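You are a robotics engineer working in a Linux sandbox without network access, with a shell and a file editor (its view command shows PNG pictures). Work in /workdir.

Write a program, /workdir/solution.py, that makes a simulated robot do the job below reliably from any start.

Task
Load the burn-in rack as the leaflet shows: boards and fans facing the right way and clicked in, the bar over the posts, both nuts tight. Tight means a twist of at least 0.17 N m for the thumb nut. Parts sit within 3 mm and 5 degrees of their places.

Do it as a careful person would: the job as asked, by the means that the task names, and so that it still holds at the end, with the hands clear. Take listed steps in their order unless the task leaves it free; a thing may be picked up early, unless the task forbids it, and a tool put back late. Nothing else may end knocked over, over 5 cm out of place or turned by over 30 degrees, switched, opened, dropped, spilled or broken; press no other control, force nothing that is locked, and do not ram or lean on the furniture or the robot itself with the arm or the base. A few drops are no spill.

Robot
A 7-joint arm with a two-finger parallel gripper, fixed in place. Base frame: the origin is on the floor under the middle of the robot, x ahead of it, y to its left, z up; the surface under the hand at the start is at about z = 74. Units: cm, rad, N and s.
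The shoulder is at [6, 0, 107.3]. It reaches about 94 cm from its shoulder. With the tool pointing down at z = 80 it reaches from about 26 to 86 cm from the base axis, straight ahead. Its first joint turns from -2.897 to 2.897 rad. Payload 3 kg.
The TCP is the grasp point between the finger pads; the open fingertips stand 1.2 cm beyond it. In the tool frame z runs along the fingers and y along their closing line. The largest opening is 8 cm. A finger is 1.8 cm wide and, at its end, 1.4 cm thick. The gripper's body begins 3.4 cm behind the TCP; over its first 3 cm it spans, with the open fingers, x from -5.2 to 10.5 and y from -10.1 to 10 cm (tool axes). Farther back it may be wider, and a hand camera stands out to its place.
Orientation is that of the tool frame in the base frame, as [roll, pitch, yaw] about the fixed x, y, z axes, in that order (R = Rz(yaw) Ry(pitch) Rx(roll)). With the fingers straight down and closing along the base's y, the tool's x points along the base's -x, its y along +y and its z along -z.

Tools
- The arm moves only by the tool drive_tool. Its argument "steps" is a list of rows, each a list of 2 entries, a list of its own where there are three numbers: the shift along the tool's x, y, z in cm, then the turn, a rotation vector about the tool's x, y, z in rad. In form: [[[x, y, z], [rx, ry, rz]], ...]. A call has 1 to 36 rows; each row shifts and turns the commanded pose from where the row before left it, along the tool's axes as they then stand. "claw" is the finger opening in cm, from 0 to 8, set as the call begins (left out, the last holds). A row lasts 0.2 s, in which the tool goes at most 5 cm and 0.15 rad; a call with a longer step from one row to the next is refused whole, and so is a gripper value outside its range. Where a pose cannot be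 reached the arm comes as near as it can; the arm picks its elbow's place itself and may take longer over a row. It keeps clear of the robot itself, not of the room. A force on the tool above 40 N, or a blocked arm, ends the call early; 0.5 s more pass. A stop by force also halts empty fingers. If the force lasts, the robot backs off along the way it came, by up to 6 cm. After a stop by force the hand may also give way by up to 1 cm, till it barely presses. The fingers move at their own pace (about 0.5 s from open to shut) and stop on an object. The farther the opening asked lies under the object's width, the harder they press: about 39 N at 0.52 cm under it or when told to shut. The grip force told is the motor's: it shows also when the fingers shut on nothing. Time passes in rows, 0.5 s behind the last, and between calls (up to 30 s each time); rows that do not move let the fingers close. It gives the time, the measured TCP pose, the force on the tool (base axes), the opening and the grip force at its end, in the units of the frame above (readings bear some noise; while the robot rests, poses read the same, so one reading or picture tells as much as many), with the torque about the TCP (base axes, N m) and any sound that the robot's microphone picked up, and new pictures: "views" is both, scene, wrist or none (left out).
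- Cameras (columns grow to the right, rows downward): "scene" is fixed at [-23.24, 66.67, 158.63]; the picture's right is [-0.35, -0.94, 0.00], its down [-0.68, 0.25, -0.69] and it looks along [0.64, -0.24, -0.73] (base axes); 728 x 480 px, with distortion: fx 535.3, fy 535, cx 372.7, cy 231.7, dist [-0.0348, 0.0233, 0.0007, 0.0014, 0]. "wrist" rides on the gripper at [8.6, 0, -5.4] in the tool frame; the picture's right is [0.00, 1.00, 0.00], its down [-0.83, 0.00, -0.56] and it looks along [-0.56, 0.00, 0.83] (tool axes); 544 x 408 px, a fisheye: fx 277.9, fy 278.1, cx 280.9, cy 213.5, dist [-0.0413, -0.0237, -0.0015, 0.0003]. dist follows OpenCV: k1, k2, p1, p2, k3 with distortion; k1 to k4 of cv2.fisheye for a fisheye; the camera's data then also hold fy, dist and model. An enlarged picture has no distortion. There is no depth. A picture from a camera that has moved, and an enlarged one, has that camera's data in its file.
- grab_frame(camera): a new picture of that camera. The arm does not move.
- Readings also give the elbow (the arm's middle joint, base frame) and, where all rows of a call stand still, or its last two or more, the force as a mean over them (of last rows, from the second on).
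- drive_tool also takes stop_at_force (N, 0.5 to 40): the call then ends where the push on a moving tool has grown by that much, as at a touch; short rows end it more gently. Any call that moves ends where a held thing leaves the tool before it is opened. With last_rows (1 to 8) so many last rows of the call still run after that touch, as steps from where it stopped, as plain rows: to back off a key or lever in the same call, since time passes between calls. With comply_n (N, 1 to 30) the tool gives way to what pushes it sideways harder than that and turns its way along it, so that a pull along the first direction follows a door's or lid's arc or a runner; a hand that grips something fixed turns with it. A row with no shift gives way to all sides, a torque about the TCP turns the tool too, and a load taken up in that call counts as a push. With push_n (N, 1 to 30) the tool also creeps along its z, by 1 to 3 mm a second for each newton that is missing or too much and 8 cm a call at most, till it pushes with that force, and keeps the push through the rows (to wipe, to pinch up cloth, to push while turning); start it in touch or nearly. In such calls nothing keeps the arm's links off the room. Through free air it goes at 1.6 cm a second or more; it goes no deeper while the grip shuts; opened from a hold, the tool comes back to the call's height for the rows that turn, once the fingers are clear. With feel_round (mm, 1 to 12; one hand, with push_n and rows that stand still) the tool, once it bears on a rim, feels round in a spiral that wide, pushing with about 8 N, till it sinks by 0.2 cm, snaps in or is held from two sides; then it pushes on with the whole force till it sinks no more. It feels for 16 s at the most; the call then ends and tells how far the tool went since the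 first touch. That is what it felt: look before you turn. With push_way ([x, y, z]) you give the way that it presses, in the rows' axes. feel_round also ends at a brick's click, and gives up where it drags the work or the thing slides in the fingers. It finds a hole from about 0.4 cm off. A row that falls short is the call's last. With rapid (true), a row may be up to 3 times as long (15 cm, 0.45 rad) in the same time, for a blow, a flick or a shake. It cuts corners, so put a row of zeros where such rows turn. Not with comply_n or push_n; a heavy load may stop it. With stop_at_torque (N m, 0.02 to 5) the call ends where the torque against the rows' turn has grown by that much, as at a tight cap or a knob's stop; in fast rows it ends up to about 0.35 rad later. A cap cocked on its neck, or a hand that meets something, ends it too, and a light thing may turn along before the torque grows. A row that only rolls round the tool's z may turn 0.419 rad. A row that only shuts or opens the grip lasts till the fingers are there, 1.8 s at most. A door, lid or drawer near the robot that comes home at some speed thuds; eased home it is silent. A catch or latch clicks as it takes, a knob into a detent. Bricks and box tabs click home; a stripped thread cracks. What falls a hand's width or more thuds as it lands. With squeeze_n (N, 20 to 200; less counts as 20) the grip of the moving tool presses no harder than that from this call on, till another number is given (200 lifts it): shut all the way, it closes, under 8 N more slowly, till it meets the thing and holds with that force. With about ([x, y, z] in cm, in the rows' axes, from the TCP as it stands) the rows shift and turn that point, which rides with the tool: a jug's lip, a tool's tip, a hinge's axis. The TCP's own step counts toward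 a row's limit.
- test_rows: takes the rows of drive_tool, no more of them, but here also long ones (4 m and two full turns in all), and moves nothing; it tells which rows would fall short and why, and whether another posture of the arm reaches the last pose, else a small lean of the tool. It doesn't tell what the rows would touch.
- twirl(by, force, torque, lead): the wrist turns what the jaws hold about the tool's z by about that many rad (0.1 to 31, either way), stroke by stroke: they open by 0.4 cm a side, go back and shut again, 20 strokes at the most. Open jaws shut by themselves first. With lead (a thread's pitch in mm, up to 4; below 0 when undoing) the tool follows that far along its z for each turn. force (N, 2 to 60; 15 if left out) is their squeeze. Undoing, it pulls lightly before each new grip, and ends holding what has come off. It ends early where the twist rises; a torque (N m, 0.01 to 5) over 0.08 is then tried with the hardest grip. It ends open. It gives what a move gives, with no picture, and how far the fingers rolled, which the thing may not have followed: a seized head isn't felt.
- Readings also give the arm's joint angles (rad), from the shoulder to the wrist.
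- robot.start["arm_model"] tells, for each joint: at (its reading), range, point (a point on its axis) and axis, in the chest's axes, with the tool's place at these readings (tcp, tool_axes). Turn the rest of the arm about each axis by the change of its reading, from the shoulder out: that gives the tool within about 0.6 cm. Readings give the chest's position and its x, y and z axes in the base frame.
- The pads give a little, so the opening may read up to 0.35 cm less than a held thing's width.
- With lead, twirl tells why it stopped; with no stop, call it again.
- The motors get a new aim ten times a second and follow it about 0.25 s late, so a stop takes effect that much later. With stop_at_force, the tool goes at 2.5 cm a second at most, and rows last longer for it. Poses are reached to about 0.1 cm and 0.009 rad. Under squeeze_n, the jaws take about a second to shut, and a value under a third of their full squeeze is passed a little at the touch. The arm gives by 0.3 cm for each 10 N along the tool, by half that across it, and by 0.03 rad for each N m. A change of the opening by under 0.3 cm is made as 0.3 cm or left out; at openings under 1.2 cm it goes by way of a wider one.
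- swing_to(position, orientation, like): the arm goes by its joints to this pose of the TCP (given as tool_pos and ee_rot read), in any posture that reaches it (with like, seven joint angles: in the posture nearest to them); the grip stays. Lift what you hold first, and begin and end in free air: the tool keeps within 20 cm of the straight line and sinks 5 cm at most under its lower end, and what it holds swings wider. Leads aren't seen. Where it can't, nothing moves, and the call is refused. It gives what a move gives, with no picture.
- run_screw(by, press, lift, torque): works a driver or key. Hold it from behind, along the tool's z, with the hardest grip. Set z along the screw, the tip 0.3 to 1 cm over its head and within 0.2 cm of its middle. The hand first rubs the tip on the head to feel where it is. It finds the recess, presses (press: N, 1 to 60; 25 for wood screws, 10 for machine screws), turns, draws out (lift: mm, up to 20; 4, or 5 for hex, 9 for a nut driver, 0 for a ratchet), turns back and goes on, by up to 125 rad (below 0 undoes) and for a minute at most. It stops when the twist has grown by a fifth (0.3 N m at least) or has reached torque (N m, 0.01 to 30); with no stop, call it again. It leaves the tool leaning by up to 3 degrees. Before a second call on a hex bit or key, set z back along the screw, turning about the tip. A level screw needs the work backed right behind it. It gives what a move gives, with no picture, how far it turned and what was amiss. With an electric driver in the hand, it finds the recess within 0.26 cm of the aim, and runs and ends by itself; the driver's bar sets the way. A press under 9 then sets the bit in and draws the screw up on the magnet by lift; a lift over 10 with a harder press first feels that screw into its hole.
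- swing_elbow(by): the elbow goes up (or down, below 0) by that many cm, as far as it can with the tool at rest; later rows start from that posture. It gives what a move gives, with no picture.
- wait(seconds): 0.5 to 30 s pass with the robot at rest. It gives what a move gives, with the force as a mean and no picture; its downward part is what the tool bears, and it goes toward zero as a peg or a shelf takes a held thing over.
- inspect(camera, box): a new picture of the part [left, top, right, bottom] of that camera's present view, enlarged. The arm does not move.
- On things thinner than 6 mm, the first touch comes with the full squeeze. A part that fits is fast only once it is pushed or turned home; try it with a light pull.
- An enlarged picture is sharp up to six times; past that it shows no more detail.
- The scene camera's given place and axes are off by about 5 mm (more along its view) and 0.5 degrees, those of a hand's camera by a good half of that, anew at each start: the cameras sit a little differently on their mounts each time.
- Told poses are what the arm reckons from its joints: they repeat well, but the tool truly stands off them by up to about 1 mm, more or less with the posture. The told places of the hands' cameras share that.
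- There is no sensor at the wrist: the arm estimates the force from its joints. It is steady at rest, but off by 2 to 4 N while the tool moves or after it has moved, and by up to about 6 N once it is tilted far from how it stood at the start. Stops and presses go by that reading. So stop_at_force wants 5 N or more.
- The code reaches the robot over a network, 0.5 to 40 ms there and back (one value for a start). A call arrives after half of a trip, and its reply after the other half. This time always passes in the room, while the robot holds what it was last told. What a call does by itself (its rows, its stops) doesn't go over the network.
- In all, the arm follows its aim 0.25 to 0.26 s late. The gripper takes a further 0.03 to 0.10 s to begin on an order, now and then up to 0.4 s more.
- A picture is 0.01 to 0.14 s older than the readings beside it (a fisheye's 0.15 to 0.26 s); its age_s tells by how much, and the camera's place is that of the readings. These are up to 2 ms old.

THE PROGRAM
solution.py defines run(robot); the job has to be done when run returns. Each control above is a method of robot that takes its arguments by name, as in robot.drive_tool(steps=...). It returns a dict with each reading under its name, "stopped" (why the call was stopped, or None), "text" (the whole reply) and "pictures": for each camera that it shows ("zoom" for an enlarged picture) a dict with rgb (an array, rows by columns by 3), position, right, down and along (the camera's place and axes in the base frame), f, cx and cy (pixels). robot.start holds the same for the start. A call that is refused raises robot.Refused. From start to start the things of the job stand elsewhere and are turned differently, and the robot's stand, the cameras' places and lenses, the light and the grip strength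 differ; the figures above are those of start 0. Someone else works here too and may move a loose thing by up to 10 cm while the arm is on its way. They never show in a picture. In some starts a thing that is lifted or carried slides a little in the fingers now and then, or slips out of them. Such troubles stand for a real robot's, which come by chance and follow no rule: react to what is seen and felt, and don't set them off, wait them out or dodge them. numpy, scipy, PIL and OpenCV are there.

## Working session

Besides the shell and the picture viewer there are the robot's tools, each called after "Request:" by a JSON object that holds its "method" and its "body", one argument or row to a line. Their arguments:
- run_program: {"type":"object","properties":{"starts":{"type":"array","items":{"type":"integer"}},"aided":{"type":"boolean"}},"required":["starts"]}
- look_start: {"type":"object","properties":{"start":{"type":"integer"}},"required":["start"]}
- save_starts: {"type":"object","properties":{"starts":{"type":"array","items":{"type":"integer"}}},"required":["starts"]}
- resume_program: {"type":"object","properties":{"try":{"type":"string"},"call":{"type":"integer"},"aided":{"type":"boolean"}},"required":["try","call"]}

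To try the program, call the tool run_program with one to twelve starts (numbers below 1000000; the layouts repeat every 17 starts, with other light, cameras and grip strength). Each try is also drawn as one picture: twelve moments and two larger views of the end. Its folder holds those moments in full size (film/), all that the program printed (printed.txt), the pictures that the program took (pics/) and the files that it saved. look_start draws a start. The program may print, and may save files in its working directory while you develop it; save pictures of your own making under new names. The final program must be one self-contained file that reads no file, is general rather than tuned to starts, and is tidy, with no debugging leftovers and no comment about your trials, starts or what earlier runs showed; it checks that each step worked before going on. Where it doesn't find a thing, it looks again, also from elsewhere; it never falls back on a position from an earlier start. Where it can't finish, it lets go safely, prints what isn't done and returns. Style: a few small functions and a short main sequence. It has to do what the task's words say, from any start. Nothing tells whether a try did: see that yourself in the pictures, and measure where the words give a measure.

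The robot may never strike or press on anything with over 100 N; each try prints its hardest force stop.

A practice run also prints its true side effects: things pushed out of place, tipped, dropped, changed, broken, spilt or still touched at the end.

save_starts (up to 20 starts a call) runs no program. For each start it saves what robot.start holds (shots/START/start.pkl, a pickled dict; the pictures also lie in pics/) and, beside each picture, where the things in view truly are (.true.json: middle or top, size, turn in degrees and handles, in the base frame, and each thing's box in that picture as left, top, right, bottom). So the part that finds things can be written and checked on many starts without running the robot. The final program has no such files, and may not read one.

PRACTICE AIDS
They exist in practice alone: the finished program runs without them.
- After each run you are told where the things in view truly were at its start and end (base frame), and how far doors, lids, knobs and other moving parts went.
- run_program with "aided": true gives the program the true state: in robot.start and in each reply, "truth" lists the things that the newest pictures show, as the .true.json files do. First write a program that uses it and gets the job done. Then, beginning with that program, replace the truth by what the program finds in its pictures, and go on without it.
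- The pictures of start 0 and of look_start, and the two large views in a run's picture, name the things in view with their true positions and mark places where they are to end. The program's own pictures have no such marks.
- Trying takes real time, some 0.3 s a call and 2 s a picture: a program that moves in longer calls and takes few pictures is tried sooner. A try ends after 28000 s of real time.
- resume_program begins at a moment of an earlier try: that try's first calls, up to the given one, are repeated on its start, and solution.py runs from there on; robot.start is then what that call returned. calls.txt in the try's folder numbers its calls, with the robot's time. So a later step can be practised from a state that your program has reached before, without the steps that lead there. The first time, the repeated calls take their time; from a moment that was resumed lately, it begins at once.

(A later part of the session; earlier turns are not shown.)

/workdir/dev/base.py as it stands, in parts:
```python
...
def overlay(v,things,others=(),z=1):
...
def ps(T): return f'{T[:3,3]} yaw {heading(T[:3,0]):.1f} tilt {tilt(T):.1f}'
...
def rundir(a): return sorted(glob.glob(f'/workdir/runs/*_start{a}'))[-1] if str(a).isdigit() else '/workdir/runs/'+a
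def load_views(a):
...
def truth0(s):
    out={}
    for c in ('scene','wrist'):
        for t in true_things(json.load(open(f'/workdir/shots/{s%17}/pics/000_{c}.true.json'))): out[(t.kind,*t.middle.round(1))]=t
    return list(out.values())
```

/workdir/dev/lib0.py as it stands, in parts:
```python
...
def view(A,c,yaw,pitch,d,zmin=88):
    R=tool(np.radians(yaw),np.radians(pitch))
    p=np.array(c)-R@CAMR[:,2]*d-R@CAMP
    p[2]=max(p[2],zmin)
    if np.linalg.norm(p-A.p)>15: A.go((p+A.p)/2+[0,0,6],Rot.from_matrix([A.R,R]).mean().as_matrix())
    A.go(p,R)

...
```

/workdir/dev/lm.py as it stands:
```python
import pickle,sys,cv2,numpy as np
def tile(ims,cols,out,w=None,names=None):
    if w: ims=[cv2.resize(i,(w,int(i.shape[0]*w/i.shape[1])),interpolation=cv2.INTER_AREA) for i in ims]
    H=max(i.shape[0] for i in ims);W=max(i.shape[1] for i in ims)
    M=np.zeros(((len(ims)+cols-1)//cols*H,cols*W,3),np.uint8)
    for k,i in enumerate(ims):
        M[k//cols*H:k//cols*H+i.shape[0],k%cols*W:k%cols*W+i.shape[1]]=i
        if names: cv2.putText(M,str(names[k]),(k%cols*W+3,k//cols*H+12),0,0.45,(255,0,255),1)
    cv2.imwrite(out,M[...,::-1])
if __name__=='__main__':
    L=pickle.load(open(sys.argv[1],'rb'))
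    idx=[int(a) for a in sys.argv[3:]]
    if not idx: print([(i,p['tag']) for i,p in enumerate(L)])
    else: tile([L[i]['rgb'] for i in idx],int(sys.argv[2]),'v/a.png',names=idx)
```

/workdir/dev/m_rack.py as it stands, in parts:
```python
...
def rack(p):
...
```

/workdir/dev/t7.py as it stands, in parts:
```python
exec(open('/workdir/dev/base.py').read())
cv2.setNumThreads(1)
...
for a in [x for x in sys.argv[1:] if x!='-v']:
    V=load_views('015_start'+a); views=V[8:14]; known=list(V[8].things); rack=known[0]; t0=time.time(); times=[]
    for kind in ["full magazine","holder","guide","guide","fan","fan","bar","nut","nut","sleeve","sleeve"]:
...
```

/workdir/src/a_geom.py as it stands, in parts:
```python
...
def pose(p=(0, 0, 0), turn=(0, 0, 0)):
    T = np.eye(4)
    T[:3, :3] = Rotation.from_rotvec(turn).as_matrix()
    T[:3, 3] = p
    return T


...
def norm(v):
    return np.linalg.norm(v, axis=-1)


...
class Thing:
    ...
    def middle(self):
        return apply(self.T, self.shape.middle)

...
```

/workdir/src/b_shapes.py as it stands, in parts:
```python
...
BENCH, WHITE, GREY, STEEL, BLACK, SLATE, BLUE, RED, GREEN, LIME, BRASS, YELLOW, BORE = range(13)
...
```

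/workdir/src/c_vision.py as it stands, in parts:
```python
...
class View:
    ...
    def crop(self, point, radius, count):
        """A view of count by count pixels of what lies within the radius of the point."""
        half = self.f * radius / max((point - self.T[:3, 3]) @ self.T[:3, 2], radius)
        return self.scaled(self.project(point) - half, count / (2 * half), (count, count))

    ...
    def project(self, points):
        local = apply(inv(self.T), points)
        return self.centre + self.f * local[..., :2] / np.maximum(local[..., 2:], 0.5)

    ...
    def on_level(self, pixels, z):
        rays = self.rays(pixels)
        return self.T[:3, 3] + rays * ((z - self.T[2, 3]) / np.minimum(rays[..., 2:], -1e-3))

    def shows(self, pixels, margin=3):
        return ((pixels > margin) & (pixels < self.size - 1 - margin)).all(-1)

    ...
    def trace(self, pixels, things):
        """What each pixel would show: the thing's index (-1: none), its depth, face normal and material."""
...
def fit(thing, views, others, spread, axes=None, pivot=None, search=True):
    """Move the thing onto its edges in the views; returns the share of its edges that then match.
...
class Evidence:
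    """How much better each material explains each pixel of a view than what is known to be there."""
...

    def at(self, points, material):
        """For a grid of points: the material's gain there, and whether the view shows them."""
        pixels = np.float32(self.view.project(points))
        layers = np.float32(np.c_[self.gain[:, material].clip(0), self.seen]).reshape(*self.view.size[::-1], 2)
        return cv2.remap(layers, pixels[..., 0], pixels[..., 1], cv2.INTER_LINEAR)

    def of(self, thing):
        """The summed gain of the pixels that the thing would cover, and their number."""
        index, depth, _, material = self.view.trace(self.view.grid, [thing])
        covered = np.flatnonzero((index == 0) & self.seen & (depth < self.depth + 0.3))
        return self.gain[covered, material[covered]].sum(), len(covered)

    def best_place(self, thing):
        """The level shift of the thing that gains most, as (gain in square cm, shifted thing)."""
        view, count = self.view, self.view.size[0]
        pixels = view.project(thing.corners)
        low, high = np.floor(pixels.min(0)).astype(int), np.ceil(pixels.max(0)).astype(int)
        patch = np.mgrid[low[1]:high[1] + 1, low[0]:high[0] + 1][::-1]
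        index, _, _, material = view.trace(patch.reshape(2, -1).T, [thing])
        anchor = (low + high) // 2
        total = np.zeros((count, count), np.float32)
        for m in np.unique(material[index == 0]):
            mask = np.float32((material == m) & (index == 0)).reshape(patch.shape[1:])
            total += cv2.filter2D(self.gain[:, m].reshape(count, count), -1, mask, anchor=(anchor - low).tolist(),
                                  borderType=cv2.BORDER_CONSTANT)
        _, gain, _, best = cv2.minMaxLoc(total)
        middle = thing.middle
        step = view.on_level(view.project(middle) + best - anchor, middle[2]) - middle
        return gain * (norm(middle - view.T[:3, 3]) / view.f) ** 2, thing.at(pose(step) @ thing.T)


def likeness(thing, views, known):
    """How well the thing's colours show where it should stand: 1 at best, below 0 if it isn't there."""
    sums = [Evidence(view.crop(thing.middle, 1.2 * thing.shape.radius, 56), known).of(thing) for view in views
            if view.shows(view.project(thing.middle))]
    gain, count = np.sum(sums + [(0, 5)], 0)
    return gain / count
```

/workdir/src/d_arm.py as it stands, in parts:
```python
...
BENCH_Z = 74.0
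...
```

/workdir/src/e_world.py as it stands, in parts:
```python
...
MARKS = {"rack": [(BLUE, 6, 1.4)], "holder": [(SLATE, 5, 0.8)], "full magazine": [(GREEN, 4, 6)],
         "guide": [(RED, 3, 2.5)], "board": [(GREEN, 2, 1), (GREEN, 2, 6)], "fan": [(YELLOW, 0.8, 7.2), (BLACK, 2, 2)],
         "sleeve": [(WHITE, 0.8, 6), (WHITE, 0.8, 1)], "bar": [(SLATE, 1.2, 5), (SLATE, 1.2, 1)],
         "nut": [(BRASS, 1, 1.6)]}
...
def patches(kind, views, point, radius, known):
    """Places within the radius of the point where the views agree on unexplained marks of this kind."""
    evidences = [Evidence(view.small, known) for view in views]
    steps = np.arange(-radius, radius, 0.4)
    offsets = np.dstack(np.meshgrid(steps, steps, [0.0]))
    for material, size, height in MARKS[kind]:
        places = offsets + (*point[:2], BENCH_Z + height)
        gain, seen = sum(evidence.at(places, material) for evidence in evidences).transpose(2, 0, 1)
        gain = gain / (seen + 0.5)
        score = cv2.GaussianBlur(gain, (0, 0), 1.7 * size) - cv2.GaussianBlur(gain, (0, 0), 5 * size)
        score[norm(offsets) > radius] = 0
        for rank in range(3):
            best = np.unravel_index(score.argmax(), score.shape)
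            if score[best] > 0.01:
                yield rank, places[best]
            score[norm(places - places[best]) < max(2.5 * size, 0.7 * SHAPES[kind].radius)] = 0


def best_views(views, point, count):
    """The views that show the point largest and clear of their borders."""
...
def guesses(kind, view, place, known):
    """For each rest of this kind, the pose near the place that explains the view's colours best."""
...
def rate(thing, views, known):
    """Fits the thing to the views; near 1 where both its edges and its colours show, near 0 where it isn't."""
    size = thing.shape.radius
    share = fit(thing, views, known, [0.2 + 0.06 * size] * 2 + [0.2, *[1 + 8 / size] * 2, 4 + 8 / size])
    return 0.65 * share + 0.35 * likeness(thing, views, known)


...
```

```bash
cd /workdir && python - <<'EOF'
p='src/c_vision.py'; s=open(p).read()
old=s[s.index('    def at(self, points'):s.index('    def best_place')]
new='''    def at(self, points, material):
        """For a grid of points: the material's gain there, and whether the view shows them."""
        pixels = np.float32(self.view.project(points))
        layers = np.float32(np.c_[self.gain[:, material].clip(0), self.seen, self.depth.clip(0, 999)])
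        found = cv2.remap(layers.reshape(*self.view.size[::-1], 3), pixels[..., 0], pixels[..., 1], cv2.INTER_NEAREST)
        return found[..., :2] * (found[..., 2:] > norm(points - self.view.T[:3, 3])[..., None] - 1.5)

    def of(self, thing):
        """The gain of the pixels that the thing would cover, less that of a margin round it, and their number."""
        index, depth, _, material = self.view.trace(self.view.grid, [thing])
        covered = (index == 0) & self.seen & (depth < self.depth + 0.3)
        outline = np.uint8(index == 0).reshape(self.view.size[::-1])
        margin = (cv2.dilate(outline, np.ones((9, 9))) > cv2.dilate(outline, np.ones((3, 3)))).ravel() & self.seen
        spill = self.gain[margin, np.bincount(material[covered], minlength=1).argmax()].clip(0).sum() / (margin.sum() + 1)
        return (self.gain[covered, material[covered]] - spill).sum(), covered.sum()

'''
s=s.replace(old,new)
open(p,'w').write(s)
EOF
cat > dev/t8.py <<'EOF'
exec(open('/workdir/dev/base.py').read())
a,kind=sys.argv[1:3]
V=load_views('015_start'+a); views=V[8:14]; known=[t for t in V[15].things if t.kind!=kind]; rack=known[0]
evidences = [Evidence(view.small, known) for view in views]
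steps = np.arange(-52, 52, 0.4); offsets = np.dstack(np.meshgrid(steps, steps, [0.0])); ims=[]
for material, size, height in MARKS[kind]:
    places = offsets + (*rack.middle[:2], BENCH_Z + height)
    gain, seen = sum(evidence.at(places, material) for evidence in evidences).transpose(2, 0, 1)
    gain = gain / (seen + 0.5)
    score = cv2.GaussianBlur(gain, (0, 0), 1.7 * size) - cv2.GaussianBlur(gain, (0, 0), 5 * size)
    ims+=[np.dstack([np.uint8(x.clip(0,1)*255)]*3) for x in (gain,score*4)]
tile(ims,4,'v/a.png',w=390)
print([(r,p.round(0).tolist()) for r,p in patches(kind,views,rack.middle,52,known)], [t.middle for t in truth0(int(a)) if t.kind==kind])
EOF
python dev/t8.py 1 bar
```

```text
[(0, [62.0, 60.0, 79.0]), (1, [20.0, 24.0, 79.0]), (2, [32.0, 33.0, 79.0]), (0, [61.0, 66.0, 75.0]), (1, [18.0, 21.0, 75.0]), (2, [27.0, 36.0, 75.0])] [array([29.6, 34.4, 76.8])]
```

View /workdir/v/a.png

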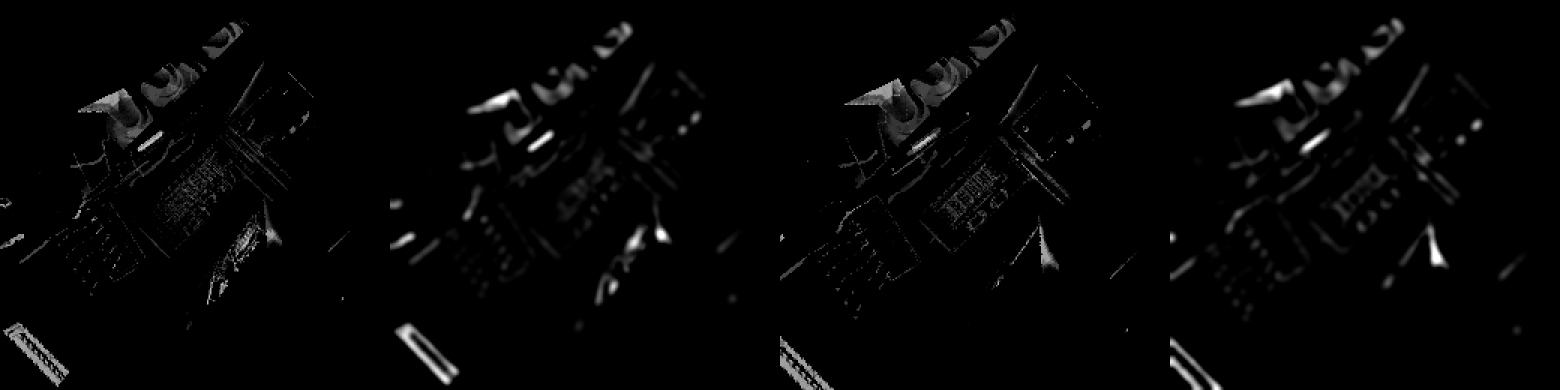

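```bash
cd /workdir && sed -i 's/gain = gain \/ (seen + 0.5)/gain = gain \/ (seen + 1.5)/; s/for rank in range(3):/for rank in range(5):/' src/e_world.py && cat > dev/t9.py <<'EOF'
exec(open('/workdir/dev/base.py').read())
a,kind=sys.argv[1:3]
V=load_views('015_start'+a); views=V[8:14]; known=[t for t in V[15].things if t.kind!=kind]; rack=known[0]
tr=[t for t in truth0(int(a)) if t.kind==kind][0]; print(ps(tr.T))
P=sorted(patches(kind,views,rack.middle,52,known),key=lambda p:norm(p[1]-tr.middle))[0]; print(P)
sight=best_views(views,P[1],3); print([views.index(v) for v in sight]); ims=[]
print('true',likeness(tr,sight,known),rate(tr,sight,known))
for v in sight[:2]:
    for t in guesses(kind,v,P[1],known):
        c=v.crop(P[1],20,300); ims.append(overlay(c,[t]))
        print(ps(t.T),likeness(t,sight,known),rate(t,sight,known))
tile(ims,6,'v/a.png')
EOF
python dev/t9.py 1 bar
```

```text
[29.6 34.4 74. ] yaw -36.0 tilt 0.0
(1, array([27.15, 35.51, 75.  ]))
[2, 3, 5]
true 0.09111387672156825 0.5677735702860172
[31.22 22.35 74.  ] yaw 30.0 tilt 0.0 -0.18563645270552726 -0.008283173777901193
[27.78 25.43 74.78] yaw 30.0 tilt 90.0 -0.16281788507103911 0.0021341356866473524
[27.78 25.43 74.78] yaw -150.0 tilt 90.0 -0.16281788507103911 -0.000988148212895515
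[24.06 31.38 74.  ] yaw 140.0 tilt 0.0 -0.09026580113692707 0.14450294600592056
[25.69 35.66 74.78] yaw -30.0 tilt 90.0 -0.11420164791100823 0.10007250037182605
[25.69 35.66 74.78] yaw 150.0 tilt 90.0 -0.11420164791100823 0.07730368008189861
```

View /workdir/v/a.png

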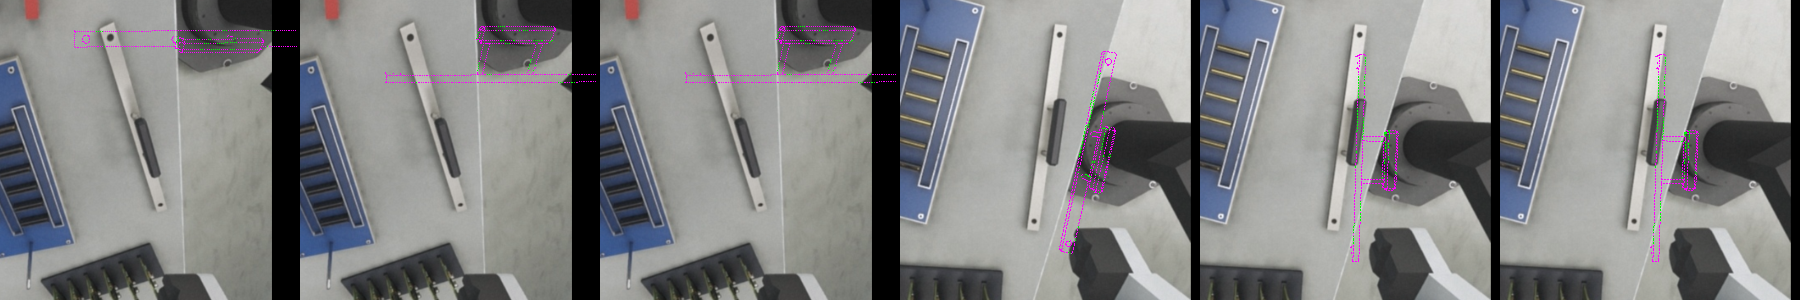

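```bash
cd /workdir && python - <<'EOF'
p='src/c_vision.py'; s=open(p).read()
old=s[s.index('    def best_place'):s.index('def likeness')]
new='''    def best_place(self, thing):
        """The level shift of the thing that gains most, as (gain in square cm, shifted thing)."""
        view, middle = self.view, thing.middle
        pixels = view.project(thing.corners)
        low, high = np.floor(pixels.min(0)).astype(int) - 3, np.ceil(pixels.max(0)).astype(int) + 3
        patch = np.mgrid[low[1]:high[1] + 1, low[0]:high[0] + 1][::-1]
        index, _, _, material = view.trace(patch.reshape(2, -1).T, [thing])
        material = np.where(index == 0, material, -1).reshape(patch.shape[1:])
        anchor, total = (low + high) // 2, np.zeros(view.size[::-1], np.float32)
        for m in np.unique(material)[1:]:
            gain, mask = self.gain[:, m].reshape(total.shape), np.float32(material == m)
            margin = cv2.dilate(mask, np.ones((7, 7))) * (material < 0)
            for layer, weights in ((gain, mask), (gain.clip(0), -margin * mask.sum() / (margin.sum() + 1))):
                total += cv2.filter2D(layer, -1, weights, anchor=(anchor - low).tolist(), borderType=cv2.BORDER_CONSTANT)
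        _, gain, _, best = cv2.minMaxLoc(total)
        step = view.on_level(view.project(middle) + best - anchor, middle[2]) - middle
        return gain * (norm(middle - view.T[:3, 3]) / view.f) ** 2, thing.at(pose(step) @ thing.T)


'''
s=s.replace(old,new)
open(p,'w').write(s)
EOF
export OMP_NUM_THREADS=1 OPENBLAS_NUM_THREADS=1; python dev/t7.py 1 5 9 13 > /tmp/o1 & python dev/t7.py 8 14 15 16 > /tmp/o8; wait; cat /tmp/o1 /tmp/o8
```

```text
1 [] {} [3, 1, 3, 2, 3, 14, 15, 3, 6, 2, 2]
5 [] {'bar': 1} [3, 2, 2, 2, 3, 3, 13, 2, 2, 2, 2]
9 [] {'bar': 1} [3, 1, 3, 4, 4, 4, 22, 2, 2, 2, 2]
13 [] {} [3, 1, 2, 2, 3, 3, 3, 2, 2, 2, 2]
8 ['bar d0.5 yaw1 tilt1/0'] {} [3, 2, 3, 2, 6, 3, 14, 2, 6, 3, 6]
14 ['nut d0.4 yaw0 tilt7/12'] {} [3, 1, 2, 2, 3, 3, 15, 2, 2, 2, 2]
15 ['fan d0.4 yaw0 tilt88/98', 'nut d0.4 yaw0 tilt2/47'] {} [3, 2, 3, 2, 3, 3, 4, 4, 7, 3, 2]
16 [] {'bar': 1} [3, 2, 2, 3, 4, 6, 15, 2, 6, 2, 2]
```

```bash
cd /workdir && export OMP_NUM_THREADS=1; for s in 9 16 5; do python dev/t9.py $s bar; cp v/a.png v/b$s.png; done; python -c "
import cv2,numpy as np
cv2.imwrite('v/a.png',np.vstack([cv2.imread(f'v/b{s}.png') for s in (9,16,5)]))"
```

```text
[30.6 30.6 74. ] yaw -45.0 tilt 0.0
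(1, array([30.98, 29.01, 75.  ]))
[2, 3, 5]
true 0.12814156980938873 0.6437488620574416
[16.74 16.22 74.  ] yaw 80.0 tilt 0.0 -0.07987760703019266 0.09364727257717889
[34.95 10.99 74.78] yaw -100.0 tilt 90.0 -0.1418355634717589 -0.008001906126144882
[34.95 10.99 74.78] yaw 80.0 tilt 90.0 -0.1418355634717589 -0.008462731214245837
[ 8.59 20.44 74.  ] yaw 150.0 tilt 0.0 0.20825786377043734 0.024516754947476807
[13.34 17.58 74.78] yaw -120.0 tilt 90.0 0.3260488662557476 0.13363439746839237
[13.34 17.58 74.78] yaw 60.0 tilt 90.0 0.3260488662557476 0.1381218142339563
[33.3 36.3 74. ] yaw -40.0 tilt 0.0
(4, array([32.98, 36.77, 75.  ]))
[2, 3]
true 0.14577719658157046 0.6725175775098879
[18.12 35.63 74.  ] yaw 90.0 tilt 0.0 -0.059937698203318006 -0.013604403400398507
[22.42 36.1  74.78] yaw -50.0 tilt 90.0 -0.08515230040976343 0.021278499664825375
[22.42 36.1  74.78] yaw 130.0 tilt 90.0 -0.08515230040976343 0.015011282061212314
[28.78 22.84 74.  ] yaw 0.0 tilt 0.0 0.08558101093580724 0.10184453242523425
[26.01 17.63 74.78] yaw 180.0 tilt 90.0 0.0 0.06818801089918256
[26.01 17.63 74.78] yaw 0.0 tilt 90.0 0.0 0.06888586956521739
[41.1 41.7 74. ] yaw -40.0 tilt 0.0
(2, array([40.23, 41.95, 75.  ]))
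[3, 2, 0]
true 0.13511720475601177 0.6517458944863579
[27.97 31.38 74.  ] yaw 120.0 tilt 0.0 -0.06404991302952447 0.15967016089561686
[43.78 45.09 74.78] yaw -40.0 tilt 90.0 -0.05832261060442764 0.09920153723924682
[43.78 45.09 74.78] yaw 140.0 tilt 90.0 -0.05832261060442764 0.2429516262716187
[36.4  22.33 74.  ] yaw 30.0 tilt 0.0 -0.09292292554493509 -0.008162809436905782
[33.45 24.9  74.78] yaw 10.0 tilt 90.0 -0.08314334270857869 0.03924534497860417
[33.45 24.9  74.78] yaw -170.0 tilt 90.0 -0.08314334270857869 0.04216884671190299
```

View /workdir/v/a.png

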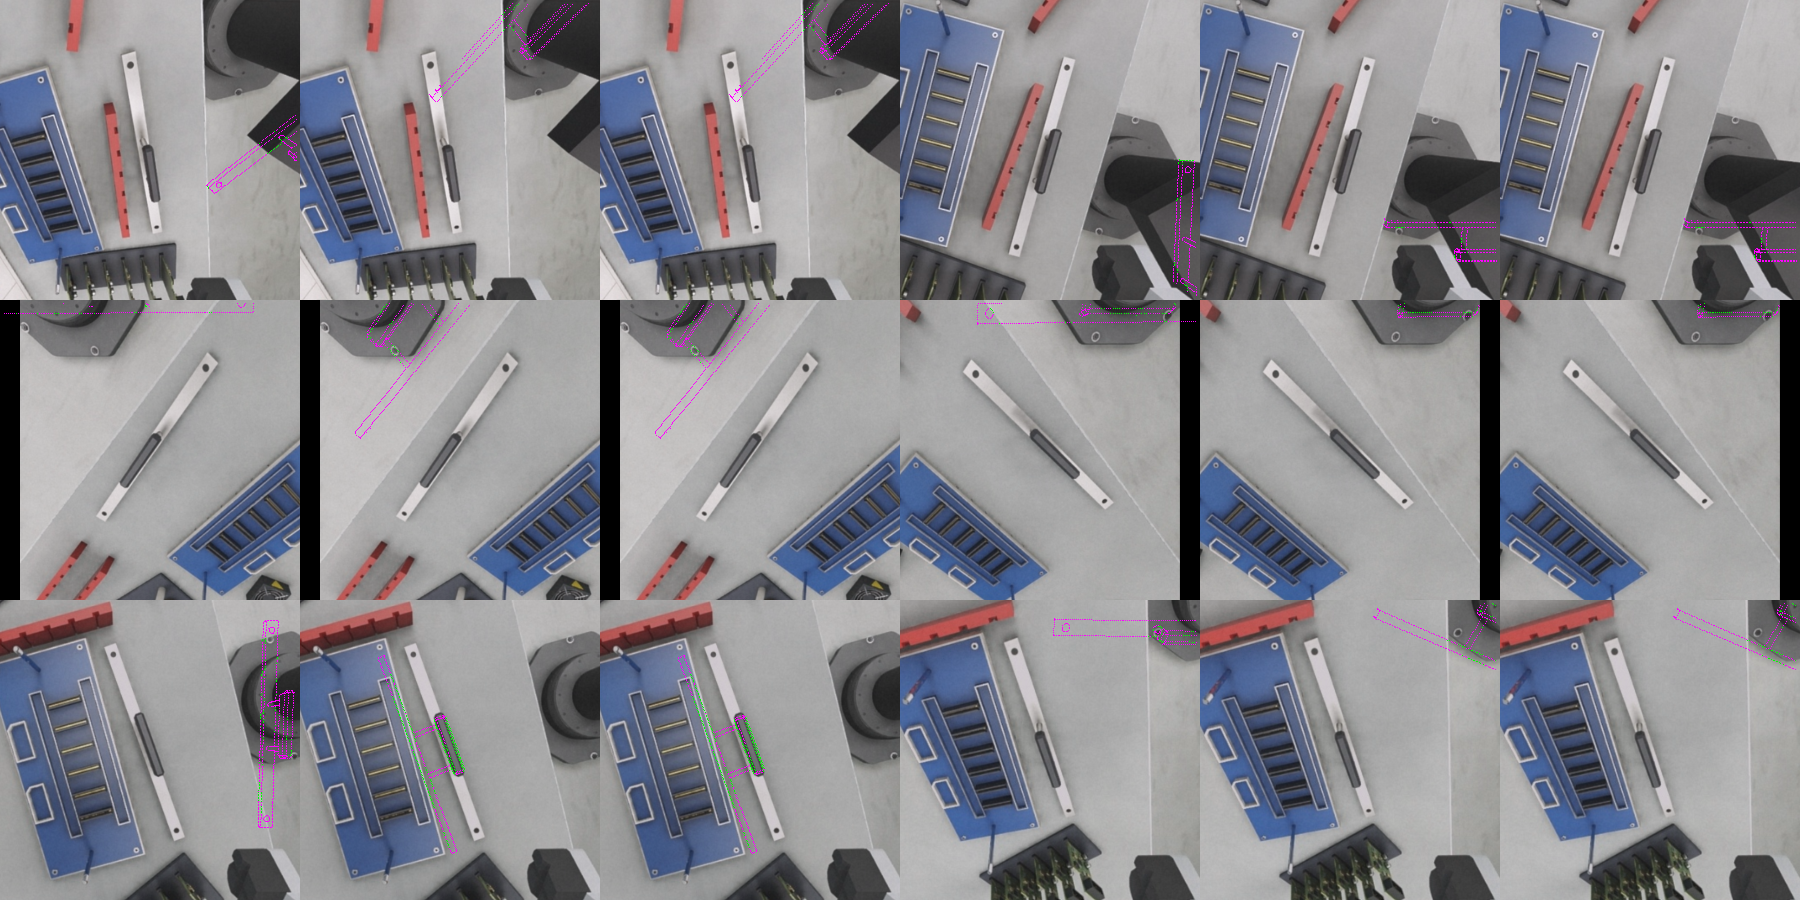

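```bash
cd /workdir && python - <<'EOF'
p='src/c_vision.py'; s=open(p).read()
s=s.replace('''    def best_place(self, thing):
        """The level shift of the thing that gains most, as (gain in square cm, shifted thing)."""''','''    def best_place(self, thing):
        """The short level shift of the thing that gains most, as (gain in square cm, shifted thing)."""''')
s=s.replace('''        _, gain, _, best = cv2.minMaxLoc(total)
        step = view.on_level(view.project(middle) + best - anchor, middle[2]) - middle
        return gain * (norm(middle - view.T[:3, 3]) / view.f) ** 2, thing.at(pose(step) @ thing.T)
''','''        pixel = norm(middle - view.T[:3, 3]) / view.f
        near = norm(view.grid - anchor) * pixel < 2 + 0.35 * thing.shape.radius
        _, gain, _, best = cv2.minMaxLoc(total, np.uint8(near).reshape(total.shape))
        step = view.on_level(view.project(middle) + best - anchor, middle[2]) - middle
        return gain * pixel ** 2, thing.at(pose(step) @ thing.T)
''')
open(p,'w').write(s)
p='src/e_world.py'; s=open(p).read()
s=s.replace("1.7 * size) - cv2.GaussianBlur(gain, (0, 0), 5 * size)","1.7 * size) - 2 * cv2.GaussianBlur(gain, (0, 0), 6 * size)")
s=s.replace('"bar": [(SLATE, 1.2, 5), (SLATE, 1.2, 1)]','"bar": [(BLACK, 1.2, 5), (BLACK, 1.2, 1)]')
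open(p,'w').write(s)
EOF
export OMP_NUM_THREADS=1 OPENBLAS_NUM_THREADS=1; python dev/t7.py 1 5 9 13 > /tmp/o1 & python dev/t7.py 8 14 15 16 > /tmp/o8; wait; cat /tmp/o1 /tmp/o8
```

```text
1 ['fan d0.4 yaw3 tilt1/0'] {} [3, 1, 3, 2, 16, 16, 19, 4, 6, 2, 2]
5 [] {} [4, 2, 4, 3, 5, 4, 5, 3, 3, 3, 2]
9 [] {} [4, 2, 4, 3, 3, 6, 5, 3, 2, 2, 2]
13 [] {} [3, 2, 2, 3, 4, 3, 4, 2, 2, 2, 2]
8 [] {} [3, 2, 3, 2, 7, 17, 18, 2, 8, 4, 7]
14 ['nut d0.4 yaw0 tilt7/12'] {} [4, 2, 3, 4, 4, 4, 25, 3, 2, 2, 2]
15 ['nut d0.4 yaw0 tilt2/47'] {} [4, 2, 3, 3, 4, 5, 3, 5, 7, 2, 2]
16 [] {} [3, 2, 4, 4, 3, 5, 14, 2, 6, 3, 3]
```

```bash
cd /workdir && cat > dev/t10.py <<'EOF'
exec(open('/workdir/dev/base.py').read())
for a in sys.argv[1:]:
    V=load_views('015_start'+a); TT=truth0(int(a)); known=list(V[15].things); rack=known[0]
    print('start',a, open(rundir('015_start'+a)+'/log.txt').read().count('calibrate '))
    for i in range(8,17):
        v=V[i]; out=[]
        for t in [rack]+[t for t in TT if t.kind in('guide','sleeve','bar','holder') and t.tilt<1]:
            if not v.shows(v.project(t.corners),0).all(): continue
            x=t.at(t.T); sh=fit(x,[v],[k for k in TT+[rack] if k is not t],[.4,.4,.005,.01,.01,1])
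            out.append(f'{t.kind[:3]} {(x.middle-t.middle)[:2]} {sh:.1f}')
        print(i,v.T[:3,3].round(0),' | '.join(out))
EOF
python dev/t10.py 1 14; grep calibrated runs/015_start{1,14,8,15}/log.txt
```

```text
start 1 7
8 [ 27.  74. 114.] bar [0.28 0.29] 1.0
9 [ 39.  57. 110.] 
10 [ 48.  26. 110.] rac [-0.04  0.02] 0.9 | sle [0.22 0.28] 1.0 | bar [0.14 0.16] 0.9
11 [ 38.  44. 115.] rac [-0.06  0.07] 0.8 | sle [0.18 0.35] 0.9 | gui [0.06 0.38] 0.9 | bar [0.13 0.25] 0.9
12 [ 61.  28. 115.] gui [0.06 0.19] 0.9 | sle [0.1  0.18] 1.0 | gui [-0.03  0.19] 0.8 | sle [0.07 0.23] 1.0
13 [ 71.  10. 110.] gui [0.07 0.12] 0.9 | sle [0.07 0.13] 0.9 | gui [-0.06  0.12] 0.9 | sle [0.07 0.17] 1.0 | bar [ 0.11 -0.08] 0.9
14 [ 53.  43. 102.] rac [0.05 0.02] 0.9
15 [ 41.  50. 105.] rac [0.06 0.08] 0.9
16 [ 42.  37. 102.] rac [ 0.05 -0.01] 0.8
start 14 7
8 [ 38.  70. 114.] bar [ 0.36 -0.29] 0.9
9 [ 49.  52. 110.] 
10 [ 59.  22. 110.] rac [-0.07 -0.04] 0.9 | sle [ 0.17 -0.2 ] 1.0 | bar [ 0.22 -0.34] 0.8
11 [ 48.  39. 115.] rac [-0.03 -0.01] 0.9 | sle [ 0.23 -0.13] 1.0 | gui [ 0.21 -0.13] 0.9
12 [ 77.  14. 114.] gui [ 0.17 -0.17] 1.0 | sle [ 0.1  -0.19] 1.0 | gui [ 0.08 -0.26] 0.9 | sle [ 0.13 -0.18] 1.0
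13 [ 56.  13. 110.] gui [ 0.17 -0.13] 0.9 | sle [ 0.12 -0.18] 1.0 | gui [ 0.06 -0.26] 0.9 | sle [ 0.2  -0.13] 1.0
14 [ 50.  40. 104.] rac [-0.04 -0.05] 0.8
15 [ 42.  52. 102.] sle [ 0.33 -0.2 ] 1.0 | gui [ 0.15 -0.2 ] 0.9
16 [ 63.  39. 102.] rac [ 0.03 -0.03] 0.9 | bar [ 0.32 -0.32] 0.9
runs/015_start1/log.txt:17s c13 v8 calibrated <[ 0.06 -0.07 -0.03] r[-0.09  0.02 -0.09]> <[40.61 47.76 73.99] r[  0.01  -0.01 -44.7 ]> 0.02
runs/015_start1/log.txt:217s c31 v17 calibrated <[ 0.19 -0.05 -0.01] r[-0.06 -0.15  0.  ]> <[40.62 47.77 73.99] r[  0.01  -0.01 -44.84]> 0.02
runs/015_start14/log.txt:17s c13 v8 calibrated <[ 0.1  -0.04  0.05] r[-0.17 -0.01 -0.21]> <[51.34 43.86 74.  ] r[ -0.    -0.02 -44.94]> 0.05
runs/015_start14/log.txt:203s c32 v17 calibrated <[0.07 0.08 0.09] r[-0.03  0.02 -0.26]> <[51.33 43.86 73.99] r[ -0.01  -0.03 -44.82]> 0.04
runs/015_start8/log.txt:14s c13 v8 calibrated <[ 0.02  0.35 -0.49] r[ 0.36 -0.    0.28]> <[62.36 -9.76 74.  ] r[  0.03  -0.   -90.37]> 0.06
runs/015_start8/log.txt:217s c31 v17 calibrated <[ 0.16  0.02 -0.61] r[-0.07 -0.2   0.52]> <[62.36 -9.75 73.98] r[  0.04  -0.   -90.59]> 0.06
runs/015_start15/log.txt:16s c13 v8 calibrated <[-0.27  0.1  -0.52] r[-0.41 -0.16 -0.08]> <[47.61 47.58 73.99] r[ -0.    -0.04 -45.03]> 0.06
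runs/015_start15/log.txt:217s c31 v17 calibrated <[-0.14  0.06 -0.54] r[-0.46 -0.33 -0.01]> <[47.61 47.59 73.98] r[ -0.    -0.04 -45.17]> 0.05
```

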